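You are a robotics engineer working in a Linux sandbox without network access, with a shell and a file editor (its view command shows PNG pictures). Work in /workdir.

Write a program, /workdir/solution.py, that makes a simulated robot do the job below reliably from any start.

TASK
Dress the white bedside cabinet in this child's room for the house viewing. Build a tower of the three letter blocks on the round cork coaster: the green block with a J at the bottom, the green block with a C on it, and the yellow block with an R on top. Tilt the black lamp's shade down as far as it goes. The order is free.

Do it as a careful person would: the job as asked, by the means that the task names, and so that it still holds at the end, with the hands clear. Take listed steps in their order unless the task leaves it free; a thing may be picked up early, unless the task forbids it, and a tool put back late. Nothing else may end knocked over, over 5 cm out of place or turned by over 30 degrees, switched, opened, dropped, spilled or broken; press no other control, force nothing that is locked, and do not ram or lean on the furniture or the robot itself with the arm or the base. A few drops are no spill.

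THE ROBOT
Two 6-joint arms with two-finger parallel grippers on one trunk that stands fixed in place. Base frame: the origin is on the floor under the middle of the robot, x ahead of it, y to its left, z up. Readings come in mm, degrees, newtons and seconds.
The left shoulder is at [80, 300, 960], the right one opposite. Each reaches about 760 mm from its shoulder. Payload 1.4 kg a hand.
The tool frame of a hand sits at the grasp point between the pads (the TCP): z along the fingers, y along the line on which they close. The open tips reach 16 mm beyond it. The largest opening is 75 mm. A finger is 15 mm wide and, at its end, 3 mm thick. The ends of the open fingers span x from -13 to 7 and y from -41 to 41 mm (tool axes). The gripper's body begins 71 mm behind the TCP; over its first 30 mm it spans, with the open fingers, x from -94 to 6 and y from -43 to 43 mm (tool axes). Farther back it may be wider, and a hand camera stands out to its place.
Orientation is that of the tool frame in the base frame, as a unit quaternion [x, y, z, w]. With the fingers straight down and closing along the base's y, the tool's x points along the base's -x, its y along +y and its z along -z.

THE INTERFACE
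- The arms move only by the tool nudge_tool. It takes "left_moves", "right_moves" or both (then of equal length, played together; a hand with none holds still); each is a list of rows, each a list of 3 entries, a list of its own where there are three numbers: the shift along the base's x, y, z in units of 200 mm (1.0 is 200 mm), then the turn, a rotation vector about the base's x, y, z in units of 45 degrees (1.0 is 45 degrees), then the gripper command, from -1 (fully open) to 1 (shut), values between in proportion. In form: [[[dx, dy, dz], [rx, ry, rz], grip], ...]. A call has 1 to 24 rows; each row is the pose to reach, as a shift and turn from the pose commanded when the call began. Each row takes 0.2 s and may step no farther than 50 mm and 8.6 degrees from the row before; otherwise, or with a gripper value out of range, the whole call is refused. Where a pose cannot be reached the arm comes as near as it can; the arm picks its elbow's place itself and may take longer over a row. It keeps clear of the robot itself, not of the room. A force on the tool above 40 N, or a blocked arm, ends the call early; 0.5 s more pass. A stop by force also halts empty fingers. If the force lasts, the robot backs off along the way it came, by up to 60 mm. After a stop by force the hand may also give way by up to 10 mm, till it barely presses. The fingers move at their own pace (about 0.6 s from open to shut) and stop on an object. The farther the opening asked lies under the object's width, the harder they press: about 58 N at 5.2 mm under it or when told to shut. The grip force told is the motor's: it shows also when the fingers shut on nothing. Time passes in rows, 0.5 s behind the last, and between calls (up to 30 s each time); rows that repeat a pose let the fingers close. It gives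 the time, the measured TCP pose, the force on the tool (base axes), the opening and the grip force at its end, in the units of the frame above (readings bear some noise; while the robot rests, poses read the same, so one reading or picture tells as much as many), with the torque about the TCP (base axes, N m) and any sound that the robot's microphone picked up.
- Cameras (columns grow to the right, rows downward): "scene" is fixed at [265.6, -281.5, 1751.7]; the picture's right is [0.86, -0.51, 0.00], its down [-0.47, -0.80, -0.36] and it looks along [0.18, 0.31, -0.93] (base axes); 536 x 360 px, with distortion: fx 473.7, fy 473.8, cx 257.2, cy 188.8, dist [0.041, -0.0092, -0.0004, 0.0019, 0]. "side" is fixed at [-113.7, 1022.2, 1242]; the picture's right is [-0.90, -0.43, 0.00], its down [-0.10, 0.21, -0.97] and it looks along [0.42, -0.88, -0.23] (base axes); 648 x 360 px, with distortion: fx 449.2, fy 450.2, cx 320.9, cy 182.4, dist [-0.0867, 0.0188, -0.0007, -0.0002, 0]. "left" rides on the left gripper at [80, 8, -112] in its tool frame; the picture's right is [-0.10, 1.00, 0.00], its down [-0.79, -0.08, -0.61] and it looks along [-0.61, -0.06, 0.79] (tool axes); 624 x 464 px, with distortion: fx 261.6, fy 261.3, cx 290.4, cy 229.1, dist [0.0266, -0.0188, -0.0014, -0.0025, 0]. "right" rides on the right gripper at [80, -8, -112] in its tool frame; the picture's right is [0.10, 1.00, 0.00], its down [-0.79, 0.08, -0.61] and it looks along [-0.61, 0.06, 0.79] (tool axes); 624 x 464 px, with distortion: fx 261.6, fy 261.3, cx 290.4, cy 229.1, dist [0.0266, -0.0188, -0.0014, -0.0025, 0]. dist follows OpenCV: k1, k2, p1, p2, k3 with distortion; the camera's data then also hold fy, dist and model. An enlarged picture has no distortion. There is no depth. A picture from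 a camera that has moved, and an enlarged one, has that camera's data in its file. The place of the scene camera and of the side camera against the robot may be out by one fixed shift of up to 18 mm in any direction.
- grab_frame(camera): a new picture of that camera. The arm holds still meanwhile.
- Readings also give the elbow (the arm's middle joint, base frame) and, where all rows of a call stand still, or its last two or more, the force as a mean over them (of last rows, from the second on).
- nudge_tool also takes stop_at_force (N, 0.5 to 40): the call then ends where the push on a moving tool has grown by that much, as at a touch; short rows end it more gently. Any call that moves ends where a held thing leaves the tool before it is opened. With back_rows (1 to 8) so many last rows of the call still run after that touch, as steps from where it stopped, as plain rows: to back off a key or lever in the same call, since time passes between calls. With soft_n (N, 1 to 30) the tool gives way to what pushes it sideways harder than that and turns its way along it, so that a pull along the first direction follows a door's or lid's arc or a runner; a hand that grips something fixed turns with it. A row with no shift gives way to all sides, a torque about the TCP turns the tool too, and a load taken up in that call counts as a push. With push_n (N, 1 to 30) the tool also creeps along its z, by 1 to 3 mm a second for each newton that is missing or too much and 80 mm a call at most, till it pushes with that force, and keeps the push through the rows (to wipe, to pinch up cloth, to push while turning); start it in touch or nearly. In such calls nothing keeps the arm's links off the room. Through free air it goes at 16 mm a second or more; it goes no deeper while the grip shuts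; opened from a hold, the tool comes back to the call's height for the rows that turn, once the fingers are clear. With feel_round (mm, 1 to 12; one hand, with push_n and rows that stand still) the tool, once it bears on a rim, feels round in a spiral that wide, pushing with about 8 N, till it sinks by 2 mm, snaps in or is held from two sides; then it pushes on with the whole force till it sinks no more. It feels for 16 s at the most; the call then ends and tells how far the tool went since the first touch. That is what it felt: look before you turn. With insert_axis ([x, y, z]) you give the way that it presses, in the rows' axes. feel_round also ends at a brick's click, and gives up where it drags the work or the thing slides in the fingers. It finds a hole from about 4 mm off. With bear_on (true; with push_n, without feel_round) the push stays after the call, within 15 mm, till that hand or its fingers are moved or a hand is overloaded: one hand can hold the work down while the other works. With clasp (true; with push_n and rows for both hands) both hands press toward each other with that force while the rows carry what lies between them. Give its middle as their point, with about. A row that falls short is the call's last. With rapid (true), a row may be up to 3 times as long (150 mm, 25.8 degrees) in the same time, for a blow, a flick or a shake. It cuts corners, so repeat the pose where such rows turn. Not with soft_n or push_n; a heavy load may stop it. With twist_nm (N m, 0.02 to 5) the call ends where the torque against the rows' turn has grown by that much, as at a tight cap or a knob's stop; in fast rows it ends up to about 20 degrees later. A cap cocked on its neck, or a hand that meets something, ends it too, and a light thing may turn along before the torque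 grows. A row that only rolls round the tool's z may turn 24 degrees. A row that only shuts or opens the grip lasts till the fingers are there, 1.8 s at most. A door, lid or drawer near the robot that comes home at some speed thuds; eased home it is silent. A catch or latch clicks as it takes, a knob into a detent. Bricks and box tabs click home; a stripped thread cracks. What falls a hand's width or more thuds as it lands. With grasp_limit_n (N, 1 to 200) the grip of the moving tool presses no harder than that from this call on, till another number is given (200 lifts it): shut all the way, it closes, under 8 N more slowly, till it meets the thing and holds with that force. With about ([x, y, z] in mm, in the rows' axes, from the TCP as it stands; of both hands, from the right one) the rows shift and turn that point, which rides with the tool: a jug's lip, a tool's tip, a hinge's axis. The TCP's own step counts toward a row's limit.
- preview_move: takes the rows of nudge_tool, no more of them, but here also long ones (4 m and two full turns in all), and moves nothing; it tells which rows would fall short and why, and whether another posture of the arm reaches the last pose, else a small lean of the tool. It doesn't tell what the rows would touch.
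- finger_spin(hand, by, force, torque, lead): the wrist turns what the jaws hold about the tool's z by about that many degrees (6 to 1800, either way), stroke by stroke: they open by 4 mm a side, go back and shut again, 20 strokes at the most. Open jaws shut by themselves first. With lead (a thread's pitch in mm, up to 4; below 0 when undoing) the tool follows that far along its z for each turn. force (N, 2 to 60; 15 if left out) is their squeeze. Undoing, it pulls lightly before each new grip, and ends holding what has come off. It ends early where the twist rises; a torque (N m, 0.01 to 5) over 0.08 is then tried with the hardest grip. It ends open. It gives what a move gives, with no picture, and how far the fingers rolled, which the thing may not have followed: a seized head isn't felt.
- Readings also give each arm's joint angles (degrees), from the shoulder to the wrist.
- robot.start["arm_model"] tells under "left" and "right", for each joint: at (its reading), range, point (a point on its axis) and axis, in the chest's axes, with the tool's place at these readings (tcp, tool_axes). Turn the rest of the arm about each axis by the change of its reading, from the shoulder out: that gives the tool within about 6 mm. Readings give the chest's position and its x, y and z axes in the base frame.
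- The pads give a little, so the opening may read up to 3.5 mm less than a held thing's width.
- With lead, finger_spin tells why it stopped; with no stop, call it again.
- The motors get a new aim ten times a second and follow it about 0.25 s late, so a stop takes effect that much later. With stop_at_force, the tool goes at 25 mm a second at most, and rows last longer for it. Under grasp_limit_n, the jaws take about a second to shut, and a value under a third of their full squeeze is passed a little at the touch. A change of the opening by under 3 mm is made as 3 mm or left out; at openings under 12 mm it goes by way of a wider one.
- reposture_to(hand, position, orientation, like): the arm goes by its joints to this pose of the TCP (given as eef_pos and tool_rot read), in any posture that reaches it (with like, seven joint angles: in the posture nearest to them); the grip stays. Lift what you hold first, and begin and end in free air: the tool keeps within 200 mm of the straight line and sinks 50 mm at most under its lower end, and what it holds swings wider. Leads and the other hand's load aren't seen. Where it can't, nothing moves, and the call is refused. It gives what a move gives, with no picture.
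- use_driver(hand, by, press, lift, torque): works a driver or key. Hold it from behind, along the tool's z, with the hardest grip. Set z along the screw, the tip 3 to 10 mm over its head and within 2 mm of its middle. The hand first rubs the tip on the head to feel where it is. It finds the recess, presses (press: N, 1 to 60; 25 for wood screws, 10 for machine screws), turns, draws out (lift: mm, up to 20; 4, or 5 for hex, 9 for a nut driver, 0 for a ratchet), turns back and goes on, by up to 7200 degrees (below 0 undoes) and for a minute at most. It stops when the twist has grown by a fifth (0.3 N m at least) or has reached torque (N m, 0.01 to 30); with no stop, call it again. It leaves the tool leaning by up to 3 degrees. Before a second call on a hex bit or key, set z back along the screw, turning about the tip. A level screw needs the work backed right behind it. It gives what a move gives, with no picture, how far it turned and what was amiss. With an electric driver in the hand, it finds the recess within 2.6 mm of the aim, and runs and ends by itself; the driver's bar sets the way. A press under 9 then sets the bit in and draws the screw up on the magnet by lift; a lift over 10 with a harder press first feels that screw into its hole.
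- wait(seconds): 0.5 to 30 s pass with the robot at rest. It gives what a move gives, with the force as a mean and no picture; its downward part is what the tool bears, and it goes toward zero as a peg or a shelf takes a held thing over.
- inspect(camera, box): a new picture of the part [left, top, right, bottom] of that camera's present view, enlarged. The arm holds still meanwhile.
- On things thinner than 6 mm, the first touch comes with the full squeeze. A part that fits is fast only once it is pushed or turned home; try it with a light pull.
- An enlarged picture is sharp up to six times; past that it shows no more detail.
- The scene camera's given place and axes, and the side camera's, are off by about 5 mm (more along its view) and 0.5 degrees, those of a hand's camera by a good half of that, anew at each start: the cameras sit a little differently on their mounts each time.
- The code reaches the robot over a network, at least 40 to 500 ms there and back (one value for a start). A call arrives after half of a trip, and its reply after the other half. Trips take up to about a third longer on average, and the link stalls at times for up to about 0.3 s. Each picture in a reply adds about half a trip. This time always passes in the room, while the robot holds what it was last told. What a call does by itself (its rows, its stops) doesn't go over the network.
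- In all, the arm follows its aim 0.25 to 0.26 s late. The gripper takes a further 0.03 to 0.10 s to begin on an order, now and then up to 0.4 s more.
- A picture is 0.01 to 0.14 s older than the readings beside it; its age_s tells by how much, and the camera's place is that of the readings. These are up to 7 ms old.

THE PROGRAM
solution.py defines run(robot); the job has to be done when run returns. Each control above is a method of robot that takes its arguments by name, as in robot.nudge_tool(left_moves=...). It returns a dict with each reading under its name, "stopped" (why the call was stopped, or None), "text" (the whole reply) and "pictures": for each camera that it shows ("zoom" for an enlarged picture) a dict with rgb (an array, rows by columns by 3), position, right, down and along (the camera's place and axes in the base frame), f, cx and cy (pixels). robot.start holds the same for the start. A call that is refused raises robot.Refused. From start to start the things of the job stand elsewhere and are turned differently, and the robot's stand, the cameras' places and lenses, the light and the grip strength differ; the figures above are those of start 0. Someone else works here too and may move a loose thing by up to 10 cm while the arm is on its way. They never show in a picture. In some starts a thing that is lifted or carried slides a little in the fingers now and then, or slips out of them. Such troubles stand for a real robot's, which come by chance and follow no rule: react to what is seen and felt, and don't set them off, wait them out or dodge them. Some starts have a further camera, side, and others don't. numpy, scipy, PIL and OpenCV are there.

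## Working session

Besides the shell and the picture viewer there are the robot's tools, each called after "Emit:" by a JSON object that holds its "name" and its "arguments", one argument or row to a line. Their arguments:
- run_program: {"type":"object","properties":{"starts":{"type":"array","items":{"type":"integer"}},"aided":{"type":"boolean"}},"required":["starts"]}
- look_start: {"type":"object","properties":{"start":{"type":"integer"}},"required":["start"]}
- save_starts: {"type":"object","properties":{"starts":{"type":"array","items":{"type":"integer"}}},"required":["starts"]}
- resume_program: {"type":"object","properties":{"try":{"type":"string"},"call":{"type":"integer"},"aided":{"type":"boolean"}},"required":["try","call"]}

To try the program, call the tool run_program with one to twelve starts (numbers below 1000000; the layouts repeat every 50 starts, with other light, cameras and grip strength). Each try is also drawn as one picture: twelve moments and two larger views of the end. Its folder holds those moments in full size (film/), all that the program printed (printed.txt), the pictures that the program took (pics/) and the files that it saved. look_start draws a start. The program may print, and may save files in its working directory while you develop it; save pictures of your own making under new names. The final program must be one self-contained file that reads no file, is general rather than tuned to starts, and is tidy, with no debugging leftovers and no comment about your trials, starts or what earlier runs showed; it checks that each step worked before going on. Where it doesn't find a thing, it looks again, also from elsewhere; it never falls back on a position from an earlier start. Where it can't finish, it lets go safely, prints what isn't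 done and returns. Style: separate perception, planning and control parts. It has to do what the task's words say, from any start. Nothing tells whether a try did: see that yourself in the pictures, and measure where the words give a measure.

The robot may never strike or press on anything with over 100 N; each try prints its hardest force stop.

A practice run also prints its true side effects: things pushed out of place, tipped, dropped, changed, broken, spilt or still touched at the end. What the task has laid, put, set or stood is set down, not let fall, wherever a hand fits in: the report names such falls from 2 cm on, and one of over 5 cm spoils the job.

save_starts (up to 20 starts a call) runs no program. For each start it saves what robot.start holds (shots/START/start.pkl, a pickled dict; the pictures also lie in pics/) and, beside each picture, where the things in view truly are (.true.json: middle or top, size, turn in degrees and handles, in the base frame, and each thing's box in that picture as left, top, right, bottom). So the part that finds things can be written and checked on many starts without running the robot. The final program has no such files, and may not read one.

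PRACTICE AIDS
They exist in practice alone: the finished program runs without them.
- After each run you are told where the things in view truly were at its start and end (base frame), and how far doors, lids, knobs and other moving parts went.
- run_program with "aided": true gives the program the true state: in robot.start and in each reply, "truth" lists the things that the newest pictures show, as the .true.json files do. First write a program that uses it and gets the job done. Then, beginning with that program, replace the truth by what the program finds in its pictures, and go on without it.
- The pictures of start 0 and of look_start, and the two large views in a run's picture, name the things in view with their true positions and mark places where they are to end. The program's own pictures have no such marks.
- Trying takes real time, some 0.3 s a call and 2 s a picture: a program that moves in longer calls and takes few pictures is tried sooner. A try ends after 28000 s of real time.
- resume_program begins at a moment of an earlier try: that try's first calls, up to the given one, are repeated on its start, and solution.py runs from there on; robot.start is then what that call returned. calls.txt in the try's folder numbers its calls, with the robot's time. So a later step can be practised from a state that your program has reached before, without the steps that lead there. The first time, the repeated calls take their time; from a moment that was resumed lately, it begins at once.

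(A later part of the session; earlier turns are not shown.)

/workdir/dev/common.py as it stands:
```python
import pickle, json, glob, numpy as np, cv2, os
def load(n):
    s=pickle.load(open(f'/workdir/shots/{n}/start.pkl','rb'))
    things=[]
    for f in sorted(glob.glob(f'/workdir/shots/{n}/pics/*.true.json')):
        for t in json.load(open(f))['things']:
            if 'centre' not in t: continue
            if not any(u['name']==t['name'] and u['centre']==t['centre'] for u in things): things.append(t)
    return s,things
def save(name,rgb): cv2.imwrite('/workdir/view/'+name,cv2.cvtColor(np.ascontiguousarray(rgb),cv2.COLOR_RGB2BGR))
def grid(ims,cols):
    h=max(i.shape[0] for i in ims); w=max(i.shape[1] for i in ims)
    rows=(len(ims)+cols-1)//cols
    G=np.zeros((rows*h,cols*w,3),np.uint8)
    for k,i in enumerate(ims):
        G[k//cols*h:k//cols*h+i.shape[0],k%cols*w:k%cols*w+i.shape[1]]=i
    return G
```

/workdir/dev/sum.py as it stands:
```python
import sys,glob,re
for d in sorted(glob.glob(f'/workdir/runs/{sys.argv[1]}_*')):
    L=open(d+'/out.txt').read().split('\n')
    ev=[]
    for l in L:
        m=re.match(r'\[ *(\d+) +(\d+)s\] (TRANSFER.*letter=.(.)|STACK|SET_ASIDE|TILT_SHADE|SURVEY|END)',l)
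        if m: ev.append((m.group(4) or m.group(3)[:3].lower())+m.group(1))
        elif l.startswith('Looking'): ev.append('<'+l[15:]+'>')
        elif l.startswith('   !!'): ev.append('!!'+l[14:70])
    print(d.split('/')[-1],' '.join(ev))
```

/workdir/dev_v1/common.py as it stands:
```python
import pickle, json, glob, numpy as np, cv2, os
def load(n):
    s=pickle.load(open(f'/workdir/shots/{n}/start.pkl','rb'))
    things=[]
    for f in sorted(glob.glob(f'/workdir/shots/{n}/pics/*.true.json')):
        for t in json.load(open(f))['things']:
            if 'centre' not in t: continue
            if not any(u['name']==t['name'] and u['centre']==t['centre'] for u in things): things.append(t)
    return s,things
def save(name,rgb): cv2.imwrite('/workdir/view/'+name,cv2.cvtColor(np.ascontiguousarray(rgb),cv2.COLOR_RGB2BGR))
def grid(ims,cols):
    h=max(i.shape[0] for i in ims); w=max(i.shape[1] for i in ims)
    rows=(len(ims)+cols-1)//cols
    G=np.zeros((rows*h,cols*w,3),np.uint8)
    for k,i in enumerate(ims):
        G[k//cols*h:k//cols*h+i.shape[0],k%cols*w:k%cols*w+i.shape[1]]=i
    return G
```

Emit:
{"name": "run_program", "arguments": {
  "starts": [39,2,3,5,6,7,8,9,10,11,16,17],
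  "aided": true
}}

```text
start 39: the program ran to its end; ended at 228 s after 162 calls; force stops 0; side effects: none; picture: runs/013_start39/film.png
truly, at the start (base frame, mm): letter block middle [499.0, 248.0, 737.0], turned -8.0 degrees; coaster top [524.0, 138.0, 726.0], turned -3.0 degrees; letter block middle [639.0, 181.0, 737.0], turned -164.0 degrees; letter block middle [483.0, 44.0, 737.0], turned -151.0 degrees; lamp shade middle [547.0, -50.0, 1045.0], turned to 33.0 degrees (shut -30.0, open 35.0); desk lamp middle [560.0, -145.0, 871.0], turned -82.0 degrees; coaster middle [524.0, 138.0, 723.0], turned -3.0 degrees; lamp switch middle [559.0, -141.0, 1037.0], turned to 90.0 degrees (shut 0.0, open 90.0)
truly, at the end (base frame, mm): letter block middle [526.0, 136.0, 743.0], turned -20.0 degrees; coaster top [524.0, 138.0, 726.0], turned -3.0 degrees; letter block middle [526.0, 136.0, 777.0], turned 160.0 degrees; letter block middle [526.0, 135.0, 811.0], turned 161.0 degrees; lamp shade middle [548.0, -52.0, 984.0], turned to -30.0 degrees (shut -30.0, open 35.0); coaster middle [524.0, 138.0, 723.0], turned -3.0 degrees; desk lamp middle [561.0, -145.0, 871.0], turned -82.0 degrees; lamp switch middle [555.0, -101.0, 1063.0], turned to 90.0 degrees (shut 0.0, open 90.0)
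truly, parts that move: lamp shade turns from -30 (shut) to 35 (open) degrees: 33 at the start, -30 to 33 on the way, -30 at the end; lamp switch turns from 0 (shut) to 90 (open) degrees: 90 at the start, 90 to 90 on the way, 90 at the end; cabinet left door turns from 0 (shut) to 105 (open) degrees: 0 at the start, 0 to 0 on the way, 0 at the end; cabinet right door turns from 0 (shut) to 105 (open) degrees: 0 at the start, 0 to 0 on the way, 0 at the end
The tower stands and the shade is down.

start 2: the program ran to its end; ended at 202 s after 174 calls; force stops 0; side effects: none; picture: runs/013_start2/film.png
truly, at the start (base frame, mm): letter block middle [472.0, 119.0, 737.0], turned -99.0 degrees; coaster top [575.0, 58.0, 726.0], turned 34.0 degrees; letter block middle [616.0, 205.0, 737.0], turned -52.0 degrees; letter block middle [409.0, -46.0, 737.0], turned -170.0 degrees; lamp shade middle [547.0, -50.0, 1045.0], turned to 33.0 degrees (shut -30.0, open 35.0); desk lamp middle [560.0, -145.0, 871.0], turned -82.0 degrees; lamp switch middle [559.0, -141.0, 1037.0], turned to 90.0 degrees (shut 0.0, open 90.0); coaster middle [575.0, 58.0, 723.0], turned 34.0 degrees
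truly, at the end (base frame, mm): letter block middle [577.0, 58.0, 743.0], turned -129.0 degrees; coaster top [575.0, 58.0, 726.0], turned 34.0 degrees; letter block middle [577.0, 57.0, 777.0], turned -129.0 degrees; letter block middle [577.0, 55.0, 811.0], turned -129.0 degrees; lamp shade middle [548.0, -52.0, 984.0], turned to -30.0 degrees (shut -30.0, open 35.0); desk lamp middle [561.0, -145.0, 871.0], turned -82.0 degrees; lamp switch middle [555.0, -101.0, 1063.0], turned to 90.0 degrees (shut 0.0, open 90.0); coaster middle [575.0, 58.0, 723.0], turned 34.0 degrees
truly, parts that move: lamp shade turns from -30 (shut) to 35 (open) degrees: 33 at the start, -30 to 33 on the way, -30 at the end; lamp switch turns from 0 (shut) to 90 (open) degrees: 90 at the start, 90 to 90 on the way, 90 at the end; cabinet left door turns from 0 (shut) to 105 (open) degrees: 0 at the start, 0 to 0 on the way, 0 at the end; tide pools book cover turns from 0 (shut) to 180 (open) degrees: -0 at the start, -0 to -0 on the way, -0 at the end; cabinet right door turns from 0 (shut) to 105 (open) degrees: 0 at the start, 0 to 0 on the way, 0 at the end
Looking again: R is not where it was.
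The tower stands and the shade is down.

start 3: the program ran to its end; ended at 959 s after 576 calls; force stops 0; side effects: none; picture: runs/013_start3/film.png
truly, at the start (base frame, mm): letter block middle [382.0, 171.0, 737.0], turned 107.0 degrees; coaster top [488.0, -22.0, 726.0], turned -75.0 degrees; letter block middle [599.0, 212.0, 737.0], turned 157.0 degrees; letter block middle [364.0, -48.0, 737.0], turned 7.0 degrees; lamp shade middle [497.0, -100.0, 1045.0], turned to 33.0 degrees (shut -30.0, open 35.0); desk lamp middle [510.0, -195.0, 871.0], turned -82.0 degrees; lamp switch middle [509.0, -191.0, 1037.0], turned to 90.0 degrees (shut 0.0, open 90.0); coaster middle [488.0, -22.0, 723.0], turned -75.0 degrees
truly, at the end (base frame, mm): letter block middle [488.0, -21.0, 743.0], turned 35.0 degrees; coaster top [488.0, -22.0, 726.0], turned -75.0 degrees; letter block middle [488.0, -20.0, 777.0], turned 126.0 degrees; letter block middle [554.0, 145.0, 737.0], turned 69.0 degrees; lamp shade middle [497.0, -103.0, 984.0], turned to -30.0 degrees (shut -30.0, open 35.0); desk lamp middle [510.0, -195.0, 871.0], turned -82.0 degrees; lamp switch middle [504.0, -151.0, 1063.0], turned to 90.0 degrees (shut 0.0, open 90.0); coaster middle [488.0, -22.0, 723.0], turned -75.0 degrees
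truly, parts that move: lamp shade turns from -30 (shut) to 35 (open) degrees: 33 at the start, -30 to 33 on the way, -30 at the end; lamp switch turns from 0 (shut) to 90 (open) degrees: 90 at the start, 90 to 90 on the way, 90 at the end; cabinet left door turns from 0 (shut) to 105 (open) degrees: 0 at the start, 0 to 0 on the way, 0 at the end; tide pools book cover turns from 0 (shut) to 180 (open) degrees: -0 at the start, -0 to -0 on the way, -0 at the end; cabinet right door turns from 0 (shut) to 105 (open) degrees: 0 at the start, 0 to 0 on the way, 0 at the end
Not done: block R is not in the tower.

start 5: the program ran to its end; ended at 193 s after 137 calls; force stops 0; side effects: none; picture: runs/013_start5/film.png
truly, at the start (base frame, mm): letter block middle [411.0, 184.0, 737.0], turned -129.0 degrees; coaster top [436.0, 44.0, 726.0], turned 63.0 degrees; letter block middle [618.0, 173.0, 737.0], turned -131.0 degrees; letter block middle [415.0, -67.0, 737.0], turned -99.0 degrees; lamp shade middle [547.0, -100.0, 1045.0], turned to 33.0 degrees (shut -30.0, open 35.0); desk lamp middle [560.0, -195.0, 871.0], turned -82.0 degrees; lamp switch middle [559.0, -191.0, 1037.0], turned to 90.0 degrees (shut 0.0, open 90.0); coaster middle [436.0, 44.0, 723.0], turned 63.0 degrees
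truly, at the end (base frame, mm): letter block middle [434.0, 45.0, 743.0], turned -125.0 degrees; coaster top [436.0, 44.0, 726.0], turned 63.0 degrees; letter block middle [434.0, 43.0, 777.0], turned -125.0 degrees; letter block middle [435.0, 45.0, 811.0], turned -124.0 degrees; lamp shade middle [547.0, -102.0, 984.0], turned to -30.0 degrees (shut -30.0, open 35.0); coaster middle [436.0, 44.0, 723.0], turned 63.0 degrees; desk lamp middle [560.0, -195.0, 871.0], turned -82.0 degrees; lamp switch middle [554.0, -151.0, 1063.0], turned to 90.0 degrees (shut 0.0, open 90.0)
truly, parts that move: lamp shade turns from -30 (shut) to 35 (open) degrees: 33 at the start, -30 to 33 on the way, -30 at the end; lamp switch turns from 0 (shut) to 90 (open) degrees: 90 at the start, 90 to 90 on the way, 90 at the end; cabinet left door turns from 0 (shut) to 105 (open) degrees: 0 at the start, 0 to 0 on the way, 0 at the end; tide pools book cover turns from 0 (shut) to 180 (open) degrees: -0 at the start, -0 to -0 on the way, -0 at the end; cabinet right door turns from 0 (shut) to 105 (open) degrees: 0 at the start, 0 to 0 on the way, 0 at the end
The tower stands and the shade is down.

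start 6: the program ran to its end; ended at 215 s after 145 calls; force stops 0; side effects: none; picture: runs/013_start6/film.png
truly, at the start (base frame, mm): letter block middle [437.0, 121.0, 737.0], turned 109.0 degrees; coaster top [590.0, 0.0, 726.0], turned -79.0 degrees; letter block middle [618.0, 214.0, 737.0], turned -77.0 degrees; letter block middle [441.0, -96.0, 737.0], turned 173.0 degrees; lamp shade middle [597.0, -100.0, 1045.0], turned to 33.0 degrees (shut -30.0, open 35.0); desk lamp middle [610.0, -195.0, 871.0], turned -82.0 degrees; lamp switch middle [609.0, -191.0, 1037.0], turned to 90.0 degrees (shut 0.0, open 90.0); coaster middle [590.0, 0.0, 723.0], turned -79.0 degrees
truly, at the end (base frame, mm): letter block middle [590.0, -2.0, 743.0], turned 125.0 degrees; coaster top [590.0, 0.0, 726.0], turned -79.0 degrees; letter block middle [589.0, -2.0, 777.0], turned -145.0 degrees; letter block middle [589.0, -1.0, 811.0], turned 125.0 degrees; lamp shade middle [598.0, -102.0, 984.0], turned to -30.0 degrees (shut -30.0, open 35.0); desk lamp middle [611.0, -195.0, 871.0], turned -82.0 degrees; lamp switch middle [605.0, -151.0, 1063.0], turned to 90.0 degrees (shut 0.0, open 90.0)
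truly, parts that move: lamp shade turns from -30 (shut) to 35 (open) degrees: 33 at the start, -30 to 33 on the way, -30 at the end; lamp switch turns from 0 (shut) to 90 (open) degrees: 90 at the start, 90 to 90 on the way, 90 at the end; cabinet left door turns from 0 (shut) to 105 (open) degrees: 0 at the start, 0 to 0 on the way, 0 at the end; cabinet right door turns from 0 (shut) to 105 (open) degrees: 0 at the start, 0 to 0 on the way, 0 at the end
The tower stands and the shade is down.

start 7: the program ran to its end; ended at 206 s after 158 calls; force stops 0; side effects: none; picture: runs/013_start7/film.png
truly, at the start (base frame, mm): letter block middle [389.0, 132.0, 737.0], turned 67.0 degrees; coaster top [535.0, 45.0, 726.0], turned 111.0 degrees; letter block middle [567.0, 267.0, 737.0], turned -25.0 degrees; letter block middle [428.0, -70.0, 737.0], turned -49.0 degrees; lamp shade middle [547.0, -50.0, 1045.0], turned to 33.0 degrees (shut -30.0, open 35.0); desk lamp middle [560.0, -145.0, 871.0], turned -82.0 degrees; lamp switch middle [559.0, -141.0, 1037.0], turned to 90.0 degrees (shut 0.0, open 90.0); coaster middle [535.0, 45.0, 723.0], turned 111.0 degrees
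truly, at the end (base frame, mm): letter block middle [536.0, 45.0, 743.0], turned 51.0 degrees; coaster top [535.0, 45.0, 726.0], turned 111.0 degrees; letter block middle [536.0, 45.0, 777.0], turned -39.0 degrees; letter block middle [535.0, 44.0, 811.0], turned -39.0 degrees; lamp shade middle [547.0, -52.0, 984.0], turned to -30.0 degrees (shut -30.0, open 35.0); desk lamp middle [560.0, -145.0, 871.0], turned -82.0 degrees; coaster middle [535.0, 45.0, 723.0], turned 111.0 degrees; lamp switch middle [554.0, -101.0, 1063.0], turned to 90.0 degrees (shut 0.0, open 90.0)
truly, parts that move: lamp shade turns from -30 (shut) to 35 (open) degrees: 33 at the start, -30 to 33 on the way, -30 at the end; lamp switch turns from 0 (shut) to 90 (open) degrees: 90 at the start, 90 to 90 on the way, 90 at the end; cabinet left door turns from 0 (shut) to 105 (open) degrees: 0 at the start, 0 to 0 on the way, 0 at the end; tide pools book cover turns from 0 (shut) to 180 (open) degrees: -0 at the start, -0 to -0 on the way, -0 at the end; cabinet right door turns from 0 (shut) to 105 (open) degrees: 0 at the start, 0 to 0 on the way, 0 at the end
The tower stands and the shade is down.

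start 8: the program ran to its end; ended at 394 s after 315 calls; force stops 0; side effects: none; picture: runs/013_start8/film.png
truly, at the start (base frame, mm): letter block middle [478.0, 224.0, 737.0], turned 4.0 degrees; coaster top [500.0, 60.0, 726.0], turned -90.0 degrees; letter block middle [585.0, 81.0, 737.0], turned 163.0 degrees; letter block middle [474.0, -40.0, 737.0], turned -167.0 degrees; lamp shade middle [547.0, -100.0, 1045.0], turned to 33.0 degrees (shut -30.0, open 35.0); desk lamp middle [560.0, -195.0, 871.0], turned -82.0 degrees; lamp switch middle [559.0, -191.0, 1037.0], turned to 90.0 degrees (shut 0.0, open 90.0); coaster middle [500.0, 60.0, 723.0], turned -90.0 degrees
truly, at the end (base frame, mm): letter block middle [501.0, 57.0, 743.0], turned -30.0 degrees; coaster top [500.0, 60.0, 726.0], turned -90.0 degrees; letter block middle [502.0, 56.0, 777.0], turned 150.0 degrees; letter block middle [503.0, 53.0, 811.0], turned 150.0 degrees; lamp shade middle [554.0, -102.0, 984.0], turned to -30.0 degrees (shut -30.0, open 35.0); desk lamp middle [563.0, -195.0, 871.0], turned -84.0 degrees; lamp switch middle [559.0, -151.0, 1063.0], turned to 90.0 degrees (shut 0.0, open 90.0); coaster middle [500.0, 60.0, 723.0], turned -90.0 degrees
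truly, parts that move: lamp shade turns from -30 (shut) to 35 (open) degrees: 33 at the start, -30 to 33 on the way, -30 at the end; lamp switch turns from 0 (shut) to 90 (open) degrees: 90 at the start, 90 to 90 on the way, 90 at the end; cabinet left door turns from 0 (shut) to 105 (open) degrees: 0 at the start, 0 to 0 on the way, 0 at the end; cabinet right door turns from 0 (shut) to 105 (open) degrees: 0 at the start, 0 to 0 on the way, 0 at the end; tide pools book cover turns from 0 (shut) to 180 (open) degrees: -0 at the start, -0 to -0 on the way, -0 at the end
Looking again: C is not where it was.
Looking again: the shade is not seen.
Looking again: the shade is not seen.
The tower stands and the shade is down.

start 9: the program ran to its end; ended at 199 s after 158 calls; force stops 0; side effects: none; picture: runs/013_start9/film.png
truly, at the start (base frame, mm): letter block middle [451.0, 222.0, 737.0], turned 148.0 degrees; coaster top [586.0, 61.0, 726.0], turned -29.0 degrees; letter block middle [620.0, 189.0, 737.0], turned 28.0 degrees; letter block middle [447.0, 42.0, 737.0], turned 106.0 degrees; lamp shade middle [597.0, -100.0, 1045.0], turned to 33.0 degrees (shut -30.0, open 35.0); desk lamp middle [610.0, -195.0, 871.0], turned -82.0 degrees; coaster middle [586.0, 61.0, 723.0], turned -29.0 degrees
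truly, at the end (base frame, mm): letter block middle [588.0, 59.0, 743.0], turned 155.0 degrees; coaster top [586.0, 61.0, 726.0], turned -29.0 degrees; letter block middle [589.0, 59.0, 777.0], turned -25.0 degrees; letter block middle [591.0, 58.0, 811.0], turned 155.0 degrees; lamp shade middle [597.0, -102.0, 984.0], turned to -30.0 degrees (shut -30.0, open 35.0); desk lamp middle [610.0, -195.0, 871.0], turned -82.0 degrees; lamp switch middle [604.0, -151.0, 1063.0], turned to 90.0 degrees (shut 0.0, open 90.0); coaster middle [586.0, 61.0, 723.0], turned -29.0 degrees
truly, parts that move: lamp shade turns from -30 (shut) to 35 (open) degrees: 33 at the start, -30 to 33 on the way, -30 at the end; lamp switch turns from 0 (shut) to 90 (open) degrees: 90 at the start, 90 to 90 on the way, 90 at the end; cabinet left door turns from 0 (shut) to 105 (open) degrees: 0 at the start, 0 to 0 on the way, 0 at the end; cabinet right door turns from 0 (shut) to 105 (open) degrees: 0 at the start, 0 to 0 on the way, 0 at the end
Looking again: J is not where it was.
The tower stands and the shade is down.

start 10: the program ran to its end; ended at 225 s after 138 calls; force stops 0; side effects: none; picture: runs/013_start10/film.png
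truly, at the start (base frame, mm): letter block middle [420.0, 197.0, 737.0], turned -109.0 degrees; coaster top [526.0, 93.0, 726.0], turned -23.0 degrees; letter block middle [648.0, 171.0, 737.0], turned -115.0 degrees; letter block middle [455.0, -51.0, 737.0], turned -39.0 degrees; lamp shade middle [547.0, -100.0, 1045.0], turned to 33.0 degrees (shut -30.0, open 35.0); desk lamp middle [560.0, -195.0, 871.0], turned -82.0 degrees; lamp switch middle [559.0, -191.0, 1037.0], turned to 90.0 degrees (shut 0.0, open 90.0); coaster middle [526.0, 93.0, 723.0], turned -23.0 degrees
truly, at the end (base frame, mm): letter block middle [527.0, 91.0, 743.0], turned -115.0 degrees; coaster top [526.0, 93.0, 726.0], turned -23.0 degrees; letter block middle [526.0, 91.0, 777.0], turned -115.0 degrees; letter block middle [527.0, 91.0, 811.0], turned -24.0 degrees; lamp shade middle [549.0, -102.0, 984.0], turned to -30.0 degrees (shut -30.0, open 35.0); coaster middle [526.0, 93.0, 723.0], turned -23.0 degrees; desk lamp middle [561.0, -195.0, 871.0], turned -83.0 degrees; lamp switch middle [555.0, -151.0, 1063.0], turned to 90.0 degrees (shut 0.0, open 90.0)
truly, parts that move: lamp shade turns from -30 (shut) to 35 (open) degrees: 33 at the start, -30 to 33 on the way, -30 at the end; lamp switch turns from 0 (shut) to 90 (open) degrees: 90 at the start, 90 to 90 on the way, 90 at the end; cabinet left door turns from 0 (shut) to 105 (open) degrees: 0 at the start, 0 to 0 on the way, 0 at the end; tide pools book cover turns from 0 (shut) to 180 (open) degrees: -0 at the start, -0 to -0 on the way, -0 at the end; cabinet right door turns from 0 (shut) to 105 (open) degrees: 0 at the start, 0 to 0 on the way, 0 at the end
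The tower stands and the shade is down.

start 11: the program ran to its end; ended at 215 s after 186 calls; force stops 0; side effects: none; picture: runs/013_start11/film.png
truly, at the start (base frame, mm): letter block middle [434.0, 162.0, 737.0], turned -157.0 degrees; coaster top [493.0, -10.0, 726.0], turned -122.0 degrees; letter block middle [546.0, 135.0, 737.0], turned -95.0 degrees; letter block middle [390.0, -47.0, 737.0], turned 179.0 degrees; lamp shade middle [547.0, -150.0, 1045.0], turned to 33.0 degrees (shut -30.0, open 35.0); desk lamp middle [560.0, -245.0, 871.0], turned -82.0 degrees; lamp switch middle [559.0, -241.0, 1037.0], turned to 90.0 degrees (shut 0.0, open 90.0); coaster middle [493.0, -10.0, 723.0], turned -122.0 degrees
truly, at the end (base frame, mm): letter block middle [491.0, -11.0, 743.0], turned 140.0 degrees; coaster top [493.0, -10.0, 726.0], turned -122.0 degrees; letter block middle [492.0, -13.0, 777.0], turned -130.0 degrees; letter block middle [494.0, -13.0, 811.0], turned 140.0 degrees; lamp shade middle [548.0, -152.0, 984.0], turned to -30.0 degrees (shut -30.0, open 35.0); desk lamp middle [561.0, -245.0, 871.0], turned -82.0 degrees; lamp switch middle [555.0, -201.0, 1063.0], turned to 90.0 degrees (shut 0.0, open 90.0); coaster middle [493.0, -10.0, 723.0], turned -122.0 degrees
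truly, parts that move: lamp shade turns from -30 (shut) to 35 (open) degrees: 33 at the start, -30 to 33 on the way, -30 at the end; lamp switch turns from 0 (shut) to 90 (open) degrees: 90 at the start, 90 to 90 on the way, 90 at the end; cabinet left door turns from 0 (shut) to 105 (open) degrees: 0 at the start, 0 to 0 on the way, 0 at the end; cabinet right door turns from 0 (shut) to 105 (open) degrees: 0 at the start, 0 to 0 on the way, 0 at the end
Looking again: C is not where it was.
Looking again: the shade is not seen.
The tower stands and the shade is down.

start 16: the program ran to its end; ended at 782 s after 535 calls; force stops 0; side effects: none; picture: runs/013_start16/film.png
truly, at the start (base frame, mm): letter block middle [543.0, 207.0, 737.0], turned 87.0 degrees; coaster top [590.0, 65.0, 726.0], turned 27.0 degrees; letter block middle [723.0, 96.0, 737.0], turned -30.0 degrees; letter block middle [572.0, -59.0, 737.0], turned -55.0 degrees; lamp shade middle [597.0, -100.0, 1045.0], turned to 33.0 degrees (shut -30.0, open 35.0); desk lamp middle [610.0, -195.0, 871.0], turned -82.0 degrees; lamp switch middle [609.0, -191.0, 1037.0], turned to 90.0 degrees (shut 0.0, open 90.0); coaster middle [590.0, 65.0, 723.0], turned 27.0 degrees
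truly, at the end (base frame, mm): letter block middle [589.0, 64.0, 743.0], turned 65.0 degrees; coaster top [590.0, 65.0, 726.0], turned 27.0 degrees; letter block middle [723.0, 96.0, 737.0], turned -30.0 degrees; letter block middle [626.0, -83.0, 737.0], turned -33.0 degrees; lamp shade middle [597.0, -100.0, 1045.0], turned to 33.0 degrees (shut -30.0, open 35.0); coaster middle [590.0, 65.0, 723.0], turned 27.0 degrees; lamp switch middle [609.0, -191.0, 1037.0], turned to 90.0 degrees (shut 0.0, open 90.0); desk lamp middle [610.0, -195.0, 871.0], turned -82.0 degrees
truly, parts that move: lamp shade turns from -30 (shut) to 35 (open) degrees: 33 at the start, 33 to 33 on the way, 33 at the end; lamp switch turns from 0 (shut) to 90 (open) degrees: 90 at the start, 90 to 90 on the way, 90 at the end; cabinet left door turns from 0 (shut) to 105 (open) degrees: 0 at the start, 0 to 0 on the way, 0 at the end; tide pools book cover turns from 0 (shut) to 180 (open) degrees: -0 at the start, -0 to -0 on the way, -0 at the end; cabinet right door turns from 0 (shut) to 105 (open) degrees: 0 at the start, 0 to 0 on the way, 0 at the end
Not done: block C is not in the tower; block R is not in the tower; the shade is not all the way down.

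start 17: the program ran to its end; ended at 223 s after 147 calls; force stops 0; side effects: none; picture: runs/013_start17/film.png
truly, at the start (base frame, mm): letter block middle [353.0, 223.0, 737.0], turned 124.0 degrees; coaster top [483.0, 113.0, 726.0], turned 49.0 degrees; letter block middle [568.0, 262.0, 737.0], turned -36.0 degrees; letter block middle [356.0, 89.0, 737.0], turned 66.0 degrees; lamp shade middle [497.0, -50.0, 1045.0], turned to 33.0 degrees (shut -30.0, open 35.0); desk lamp middle [510.0, -145.0, 871.0], turned -82.0 degrees; lamp switch middle [509.0, -141.0, 1037.0], turned to 90.0 degrees (shut 0.0, open 90.0); coaster middle [483.0, 113.0, 723.0], turned 49.0 degrees
truly, at the end (base frame, mm): letter block middle [482.0, 110.0, 743.0], turned 159.0 degrees; coaster top [483.0, 113.0, 726.0], turned 49.0 degrees; letter block middle [482.0, 110.0, 777.0], turned -21.0 degrees; letter block middle [482.0, 111.0, 811.0], turned 69.0 degrees; lamp shade middle [499.0, -52.0, 984.0], turned to -30.0 degrees (shut -30.0, open 35.0); coaster middle [483.0, 113.0, 723.0], turned 49.0 degrees; desk lamp middle [511.0, -145.0, 871.0], turned -83.0 degrees; lamp switch middle [505.0, -102.0, 1063.0], turned to 90.0 degrees (shut 0.0, open 90.0)
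truly, parts that move: lamp shade turns from -30 (shut) to 35 (open) degrees: 33 at the start, -30 to 33 on the way, -30 at the end; lamp switch turns from 0 (shut) to 90 (open) degrees: 90 at the start, 90 to 90 on the way, 90 at the end; cabinet left door turns from 0 (shut) to 105 (open) degrees: 0 at the start, 0 to 0 on the way, 0 at the end; cabinet right door turns from 0 (shut) to 105 (open) degrees: 0 at the start, 0 to 0 on the way, 0 at the end
The tower stands and the shade is down.
```

```bash
cd /workdir/dev; python sum.py 013 | cut -c1-420; for s in 3 16; do echo == $s; grep -E "TRANSFER" ../runs/013_start$s/out.txt | head -8 | cut -c1-220; grep -E "search|cal=" ../runs/013_start$s/out.txt | sed -n '1p;8p;16p' | cut -c1-330; done
```

```text
013_start10 sur1 J10 sta21 C37 sta52 R65 sta78 til96 sur125 end138
013_start11 sur1 J10 sta25 C38 <C is not where it was.> sur41 C52 sta66 R83 sta95 til115 <the shade is not seen.> sur143 til156 sur173 end186
013_start16 sur1 J10 sta26 R43 set56 R66 set78 R86 set98 R104 set118 R126 set138 R146 set159 R166 set179 R187 set200 R208 set221 R227 set239 R247 set260 R266 set282 R290 set302 R308 set321 R329 set341 R349 set363 R371 set385 R393 set406 R414 set431 R439 set457 R463 set477 R485 set499 R508 set525 end535
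013_start17 sur1 J10 sta24 C40 sta55 R67 sta82 til104 sur133 end147
013_start2 sur1 J10 sta25 C43 sta56 R74 <R is not where it was.> sur82 R95 sta111 til129 sur161 end174
013_start3 sur1 J10 sta23 C37 sta50 R83 sta95 til109 sur140 R153 set167 R174 set190 R196 set211 R217 set232 R238 set254 R260 set276 R282 set296 R303 set320 R327 set341 R347 set359 R365 set381 R387 set402 R408 set425 R431 set446 R455 set468 R475 set487 R493 set507 R513 set528 R534 set546 R555 set569 end576
013_start39 sur1 J10 sta26 C42 sta56 R74 sta88 til119 sur148 end162
013_start5 sur1 J10 sta24 C37 sta50 R60 sta76 til95 sur124 end137
013_start6 sur1 J10 sta22 C43 sta57 R72 sta87 til101 sur132 end145
013_start7 sur1 J10 sta27 C52 sta69 R81 sta94 til112 sur144 end158
013_start8 sur1 J10 sta24 C40 <C is not where it was.> sur44 C58 sta72 R87 sta108 til128 <the shade is not seen.> sur154 R166 set180 C192 sta208 R225 sta238 til251 <the shade is not seen.> sur269 til281 sur302 end315
013_start9 sur1 J10 <J is not where it was.> sur13 J23 sta36 C50 sta67 R80 sta95 til114 sur145 end158
== 3
[ 10     8s] TRANSFER Transfer(letter='J', grasp=array([364.6, 159.3, 747.9,  17.2,  50. ]), opening=60.0, yaw=np.float64(-55.0), place=None)
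[ 37    56s] TRANSFER Transfer(letter='C', grasp=array([578.2, 206.1, 747.9, -22.9,  50. ]), opening=60.0, yaw=np.float64(-54.3400055160072), place=None)
[ 83   126s] TRANSFER Transfer(letter='R', grasp=array([355. , -47.7, 747.9, -82.9,  50. ]), opening=60.0, yaw=np.float64(-52.997407469311845), place=None)
[153   219s] TRANSFER Transfer(letter='R', grasp=array([474. , -14.2, 821.9, -76.2,  55. ]), opening=68.0, yaw=np.float64(-25.0), place=array([476. , 104. , 739.9]))
[174   269s] TRANSFER Transfer(letter='R', grasp=array([472.2, 105.8, 747.9, -24.6,  25. ]), opening=60.0, yaw=np.float64(-20.0), place=array([508. , 136. , 739.9]))
[196   307s] TRANSFER Transfer(letter='R', grasp=array([504. , 137.4, 747.9, -20. ,  25. ]), opening=60.0, yaw=np.float64(-20.0), place=array([508. , 136. , 739.9]))
[217   342s] TRANSFER Transfer(letter='R', grasp=array([504. , 137.4, 747.9, -19.8,  25. ]), opening=60.0, yaw=np.float64(-20.0), place=array([508. , 136. , 739.9]))
[238   379s] TRANSFER Transfer(letter='R', grasp=array([504. , 137.5, 747.9, -20.1,  25. ]), opening=60.0, yaw=np.float64(-20.0), place=array([508. , 136. , 739.9]))
[  8     8s]   search scene top 722.92 co [478.1 -28.8 728.9] {J: Cube([372.  161.5 739.9] yaw 17.2 lean 0.0), C: Cube([585.2 203.1 739.9] yaw -22.9 lean 0.0), R: Cube([355.9 -55.3 739.9] yaw 7.1 lean 0.0)} Lamp([ 502.6 -198.6  722.9] az 99.6 el 6.9)
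[ 31    47s]     cal= [-1.2 -0.5  1.5  0.7  1.7 -2.8] [ 10.9 -11.6   1.2] pose [473.7 -22.5 758.7 -54.7  50.2]
[ 62    96s]     cal= [-0.6 -0.1  0.5  1.   1.8 -2. ] [  3.6 -12.9   0.7] pose [471.6 -20.  817.7 -51.7  58.6]
== 16
[ 10     7s] TRANSFER Transfer(letter='J', grasp=array([531. , 209.7, 763. ,  -3.3,  30. ]), opening=60.0, yaw=np.float64(-25.0), place=None)
[ 43    51s] TRANSFER Transfer(letter='R', grasp=array([560.5, -47.2, 763. , -54.8,  55. ]), opening=60.0, yaw=np.float64(-25.0), place=array([572., -56., 755.]))
[ 66    87s] TRANSFER Transfer(letter='R', grasp=array([564.6, -52.5, 763. , -25.2,  55. ]), opening=60.0, yaw=np.float64(-25.0), place=array([572., -56., 755.]))
[ 86   117s] TRANSFER Transfer(letter='R', grasp=array([564.3, -53.2, 763. , -20. ,  55. ]), opening=60.0, yaw=np.float64(-25.0), place=array([572., -56., 755.]))
[104   144s] TRANSFER Transfer(letter='R', grasp=array([564.6, -52.5, 763. , -25.3,  55. ]), opening=60.0, yaw=np.float64(-25.0), place=array([572., -56., 755.]))
[126   177s] TRANSFER Transfer(letter='R', grasp=array([564.3, -53.2, 763. , -19.8,  55. ]), opening=60.0, yaw=np.float64(-25.0), place=array([572., -56., 755.]))
[146   208s] TRANSFER Transfer(letter='R', grasp=array([564.3, -53.2, 763. , -20.2,  55. ]), opening=60.0, yaw=np.float64(-25.0), place=array([572., -56., 755.]))
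[166   238s] TRANSFER Transfer(letter='R', grasp=array([564.6, -52.5, 763. , -25.4,  55. ]), opening=60.0, yaw=np.float64(-25.0), place=array([572., -56., 755.]))
[  8     7s]   search scene top 738.01 co [582.9  68.9 744. ] {J: Cube([536.  209.4 755. ] yaw -3.3 lean 0.0), C: Cube([713.9  99.7 755. ] yaw -29.6 lean 0.0), R: Cube([565.2 -53.9 755. ] yaw 35.2 lean 0.0)} Lamp([ 604.4 -187.7  738. ] az 99.6 el 7.7)
[ 34    40s]     cal= [ 0.3  0.4 -2.2 -3.2 -0.7 -0.9] [-32.9  10.1  16. ] pose [580.4  71.8 775.5 -25.   30.3]
[ 74    98s]     cal= [ 0.1  0.2  0.  -5.1  0.  -0.8] [-29.   10.   24.8] pose [563.7 -51.7 763.5 -25.2  54.8]
```

```bash
cd /workdir/runs; for s in 8 11; do echo == $s; awk '/TILT_SHADE/{p=1} p' 013_start$s/out.txt | grep -E "lamp L|lamp N|Looking" | sed 's/Lamp(//' | cut -c1-120 | head -42 ; done; cd ../dev; python s6.py 013_start8 013_start11 013_start17 | cut -c1-150
```

```text
== 8
[134   176s]      lamp [ 569.8 -186.6  740.5] az 99.7 el 7.1) F [-0.2  1.2  0. ] (33.00)
[136   181s]      lamp [ 569.8 -186.6  740.5] az 99.7 el -9.1) F [ 6.  -3.7  3.9] (14.00)
[138   184s]      lamp [ 569.8 -186.6  740.5] az 99.7 el -31.1) F [-0.1 -0.2  3.1] (-2.80)
[140   187s]      lamp [ 569.8 -186.6  740.5] az 99.7 el -50.8) F [-3.3  2.3  3.6] (-22.60)
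[142   188s]      lamp [ 569.8 -186.6  740.5] az 99.7 el -52.5) F [-0.5  1.8  2.4] (-24.30)
[144   190s]      lamp [ 569.8 -186.6  740.5] az 99.7 el -54.4) F [-2.8  3.2  2.7] (-26.10)
[146   191s]      lamp [ 569.8 -186.6  740.5] az 99.7 el -56.8) F [-3.   2.9  2. ] (-28.50)
[148   192s]      lamp [ 569.8 -186.6  740.5] az 99.7 el -58.0) F [-4.6  6.5  3.6] (-30.00)
[150   194s]      lamp [ 569.8 -186.6  740.5] az 99.7 el -56.9) F [-8.6  6.4  4.3] (-30.00)
[152   195s]      lamp None F [-2.8  6.6  3.6] (-30.00)
Looking again: the shade is not seen.
[161   204s]      lamp [ 571.1 -187.5  740.5] az 98.4 el -58.0) F [ 0.  -2.6 -0.3] (-30.00)
[255   339s]      lamp [ 571.  -187.4  740.5] az 98.3 el -58.0) F [-2.9  0.2 -0.2] (-30.00)
[257   342s]      lamp [ 571.  -187.4  740.5] az 98.3 el -58.2) F [0.2 1.2 2.2] (-30.00)
[259   343s]      lamp [ 571.  -187.4  740.5] az 98.3 el -58.2) F [ 2.4 -0.2  1.6] (-30.00)
[261   344s]      lamp [ 571.  -187.4  740.5] az 98.3 el -58.2) F [1.  1.1 1.8] (-30.00)
[263   346s]      lamp [ 571.  -187.4  740.5] az 98.3 el -58.2) F [-3.4  2.4  1.8] (-30.00)
[265   347s]      lamp [ 571.  -187.4  740.5] az 98.3 el -58.2) F [-3.1  4.8  3.6] (-30.00)
[267   348s]      lamp None F [-3.1  4.2  4.6] (-30.00)
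Looking again: the shade is not seen.
[276   358s]      lamp [ 572.2 -187.7  740.5] az 97.3 el -57.9) F [ 1.6 -1.7  0.9] (-30.00)
[285   370s]      lamp [ 572.1 -187.3  740.5] az 97.2 el -58.2) F [-5.4  2.1 -1.4] (-30.00)
[287   372s]      lamp [ 572.1 -187.3  740.5] az 97.2 el -58.3) F [ 2.3 -0.3  1.7] (-30.00)
[289   374s]      lamp [ 572.1 -187.3  740.5] az 97.2 el -58.3) F [-1.7  1.2  1.7] (-30.00)
[291   375s]      lamp [ 572.1 -187.3  740.5] az 97.2 el -58.2) F [0.5 1.2 1.7] (-30.00)
[293   376s]      lamp [ 572.1 -187.3  740.5] az 97.2 el -58.3) F [2.2 1.3 3. ] (-30.00)
[295   378s]      lamp [ 572.1 -187.3  740.5] az 97.2 el -58.2) F [-0.3  2.7  4.2] (-30.00)
[297   379s]      lamp [ 572.1 -187.3  740.5] az 97.2 el -58.3) F [-3.4  5.1  3.6] (-30.00)
[299   380s]      lamp [ 572.1 -187.3  740.5] az 97.2 el -57.8) F [-5.8  6.8  5.6] (-30.00)
[302   384s]      lamp [ 572.1 -187.3  740.5] az 97.2 el -57.8) F [ 0.  -2.2 -2.2] (-30.00)
[309   390s]      lamp [ 572.7 -187.5  740.5] az 96.9 el -58.2) F [1.1 0.  1. ] (-30.00)
== 11
[121   153s]      lamp [ 559.4 -238.8  728.9] az 100.2 el 7.0) F [-10.6   6.6  -4.9] (33.00)
[123   158s]      lamp [ 559.4 -238.8  728.9] az 100.2 el -9.7) F [ 5.8 -3.7  1.4] (12.80)
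[125   161s]      lamp [ 559.4 -238.8  728.9] az 100.2 el -31.5) F [ 2.4 -0.9  2.5] (-5.00)
[127   164s]      lamp [ 559.4 -238.8  728.9] az 100.2 el -48.7) F [-0.4  1.3  2.8] (-21.00)
[129   165s]      lamp [ 559.4 -238.8  728.9] az 100.2 el -51.3) F [-2.5  2.5  2.3] (-23.80)
[131   166s]      lamp [ 559.4 -238.8  728.9] az 100.2 el -52.6) F [1.6 2.2 3.1] (-24.80)
[133   167s]      lamp [ 559.4 -238.8  728.9] az 100.2 el -54.5) F [1.1 1.9 3.4] (-26.60)
[135   169s]      lamp [ 559.4 -238.8  728.9] az 100.2 el -56.8) F [-1.6  2.7  3.1] (-29.00)
[137   170s]      lamp [ 559.4 -238.8  728.9] az 100.2 el -57.9) F [-3.4  5.8  3.4] (-30.00)
[139   171s]      lamp [ 559.4 -238.8  728.9] az 100.2 el -57.7) F [-4.6  5.8  3.9] (-30.00)
[141   172s]      lamp None F [-2.8  5.9  4.1] (-30.00)
Looking again: the shade is not seen.
[150   182s]      lamp [ 560.6 -240.3  728.9] az 99.3 el -57.7) F [1.3 0.  1.7] (-30.00)
[160   194s]      lamp [ 560.6 -240.2  728.9] az 99.3 el -57.7) F [-9.   3.  -2.8] (-30.00)
[162   197s]      lamp [ 560.6 -240.2  728.9] az 99.3 el -57.8) F [-4.7  2.1  1.2] (-30.00)
[164   198s]      lamp [ 560.6 -240.2  728.9] az 99.3 el -57.8) F [-0.1 -0.7  0.2] (-30.00)
[166   199s]      lamp [ 560.6 -240.2  728.9] az 99.3 el -57.8) F [-5.7  3.3  1.6] (-30.00)
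[168   200s]      lamp [ 560.6 -240.2  728.9] az 99.3 el -57.7) F [0.5 2.6 4.8] (-30.00)
[170   201s]      lamp [ 560.6 -240.2  728.9] az 99.3 el -57.8) F [-7.6  5.9  3.5] (-30.00)
[173   204s]      lamp [ 560.6 -240.2  728.9] az 99.3 el -57.7) F [-4.   0.  -2.9] (-30.00)
[180   211s]      lamp [ 560.7 -240.3  728.9] az 99.2 el -57.6) F [ 1.9 -0.4 -0.2] (-30.00)
013_start8
 true    5.0 seen    7.1 tip [77.4 -0.8 93.6] gap  35.3 cmd [-1.  -3.1 -3.7] did 0 F [-0.2  1.2  0. ]
 true  -14.0 seen   -9.1 tip [85.4  3.6 48. ] gap  -5.3 cmd [ -5.6  39.6 -80.8] did [ -9.6  31.4 -74.8] F [ 6.  -3.7  3.9]
 true  -30.8 seen  -31.1 tip [98.5  0.7 50.2] gap  -5.5 cmd [  0.9  19.8 -44. ] did [ -1.   21.8 -35.5] F [-0.1 -0.2  3.1]
 true  -50.6 seen  -50.8 tip [101.2  -2.5  51.6] gap  -4.6 cmd [  1.8  -2.9 -42. ] did [  3.4  -0.1 -42.8] F [-3.3  2.3  3.6]
 true  -52.3 seen  -52.5 tip [102.3  -0.7  50.8] gap  -5.6 cmd [-2.1 -3.3 -3. ] did [-1.7 -1.2 -4.9] F [-0.5  1.8  2.4]
 true  -54.1 seen  -54.4 tip [102.8  -0.3  50.7] gap  -5.8 cmd [-0.2 -3.2 -3. ] did [-0.2 -1.1 -4.2] F [-2.8  3.2  2.7]
 true  -56.5 seen  -56.8 tip [103.    0.   50.8] gap  -5.7 cmd [ 0.3 -3.2 -2.9] did [ 0.  -1.6 -5.1] F [-3.   2.9  2. ]
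 true  -58.0 seen  -58.0 tip [102.7  -0.7  50.1] gap  -6.4 cmd [ 0.5 -3.3 -2.7] did [ 1.  -1.8 -3.2] F [-4.6  6.5  3.6]
 true  -58.0 seen  -56.9 tip [102.3  -3.1  49.8] gap  -6.6 cmd [-0.2 -3.2 -3.4] did [ 2.3 -0.   0.1] F [-8.6  6.4  4.3]
013_start11
 true    5.0 seen    7.0 tip [79.1 -2.  88.1] gap  29.5 cmd [ 29.2 -49.8 -39.4] did 0 F [-10.6   6.6  -4.9]
 true  -15.2 seen   -9.7 tip [84.7 -5.1 56.2] gap   2.9 cmd [ -9.1  38.2 -75.1] did [ -3.1  33.1 -63.9] F [ 5.8 -3.7  1.4]
 true  -33.0 seen  -31.5 tip [92.  -2.9 55.8] gap   1.1 cmd [ -7.4  14.4 -39.3] did [ -4.9  16.3 -37.6] F [ 2.4 -0.9  2.5]
 true  -49.0 seen  -48.7 tip [96.5 -2.3 54.7] gap  -0.9 cmd [ -2.7  -0.4 -41.5] did [ -0.9   1.5 -37.7] F [-0.4  1.3  2.8]
 true  -51.8 seen  -51.3 tip [98.4 -1.7 54.8] gap  -1.1 cmd [-1.5 -2.  -4.3] did [-0.5 -0.1 -7.1] F [-2.5  2.5  2.3]
 true  -52.8 seen  -52.6 tip [96.6 -1.6 54.7] gap  -0.9 cmd [-0.9 -2.9 -3.3] did [ 0.1 -1.7 -0.9] F [1.6 2.2 3.1]
 true  -54.6 seen  -54.5 tip [98.1 -1.4 54.7] gap  -1.2 cmd [-0.9 -1.6 -5. ] did [-0.1 -0.2 -4.9] F [1.1 1.9 3.4]
 true  -57.0 seen  -56.8 tip [97.5 -1.2 54.3] gap  -1.5 cmd [-0.7 -2.3 -4.2] did [ 0.1 -2.2 -4.8] F [-1.6  2.7  3.1]
 true  -58.0 seen  -57.9 tip [99.2 -1.2 54.3] gap  -1.8 cmd [-0.5 -1.7 -5.3] did [ 0.   0.2 -3.4] F [-3.4  5.8  3.4]
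 true  -58.0 seen  -57.7 tip [99.  -1.6 53.7] gap  -2.4 cmd [-0.4 -2.7 -3.9] did [ 0.5 -0.5 -0.2] F [-4.6  5.8  3.9]
013_start17
 true    5.0 seen    8.0 tip [77.3  0.2 87.4] gap  35.4 cmd [ 2.2 -0.7 -4.1] did 0 F [-3.2  0.8 -3.3]
 true  -16.0 seen  -12.8 tip [83.7  2.  51. ] gap  -2.1 cmd [ -4.8  40.2 -73.9] did [ -6.8  32.3 -68.7] F [ 4.2 -2.5  2.4]
 true  -37.7 seen  -37.7 tip [98.  -1.7 54.1] gap  -1.5 cmd [ -0.6  19.  -43.2] did [ -0.5  23.4 -46.6] F [ 1.5 -0.4  2.1]
 true  -46.4 seen  -46.5 tip [97.1 -0.1 52.4] gap  -3.1 cmd [ -0.5  -4.5 -26.6] did [ -1.1  -3.4 -19.4] F [-2.2  0.   3.4]
 true  -50.5 seen  -50.6 tip [97.9 -0.3 52.5] gap  -3.1 cmd [ 0.5 -1.4 -9.9] did [ 0.5 -1.1 -9. ] F [-0.9  1.3  3.3]
 true  -54.1 seen  -54.6 tip [98.5 -0.8 52.7] gap  -3.0 cmd [ 0.1 -1.1 -5.5] did [ 0.8 -1.4 -7.7] F [1.1 0.6 4. ]
 true  -55.7 seen  -56.3 tip [99.5 -0.3 52.2] gap  -3.7 cmd [-0.5 -1.4 -5.6] did [-0.3 -1.  -4.5] F [-2.   1.9  3.3]
 true  -58.0 seen  -58.7 tip [99.7 -0.6 52.3] gap  -3.6 cmd [ 0.1 -1.7 -5.4] did [ 0.5 -1.5 -4.8] F [-1.   1.5  3.9]
 true  -58.0 seen  -58.6 tip [100.1  -0.7  51.7] gap  -4.4 cmd [-0.1 -2.1 -5.1] did [ 0.1 -0.3 -0.7] F [-2.1  4.7  6.8]
 true  -58.0 seen  -57.2 tip [99.8 -3.  51.1] gap  -4.9 cmd [-0.1 -2.1 -5.2] did [ 2.2 -0.2 -0.1] F [0.2 3.6 6. ]
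 true  -58.0 seen  -57.1 tip [100.   -2.9  50.7] gap  -5.3 cmd [-2.3 -2.2 -5.7] did [-0.  -0.2 -0.5] F [-4.4  5.7  6.6]
 true  -58.0 seen  -57.2 tip [104.8  -2.8  78.4] gap  21.5 cmd [ 4.8  5.3 31.6] did [-4.1 25.5 10.8] F [-1.3 -0.3 -1.8]
```

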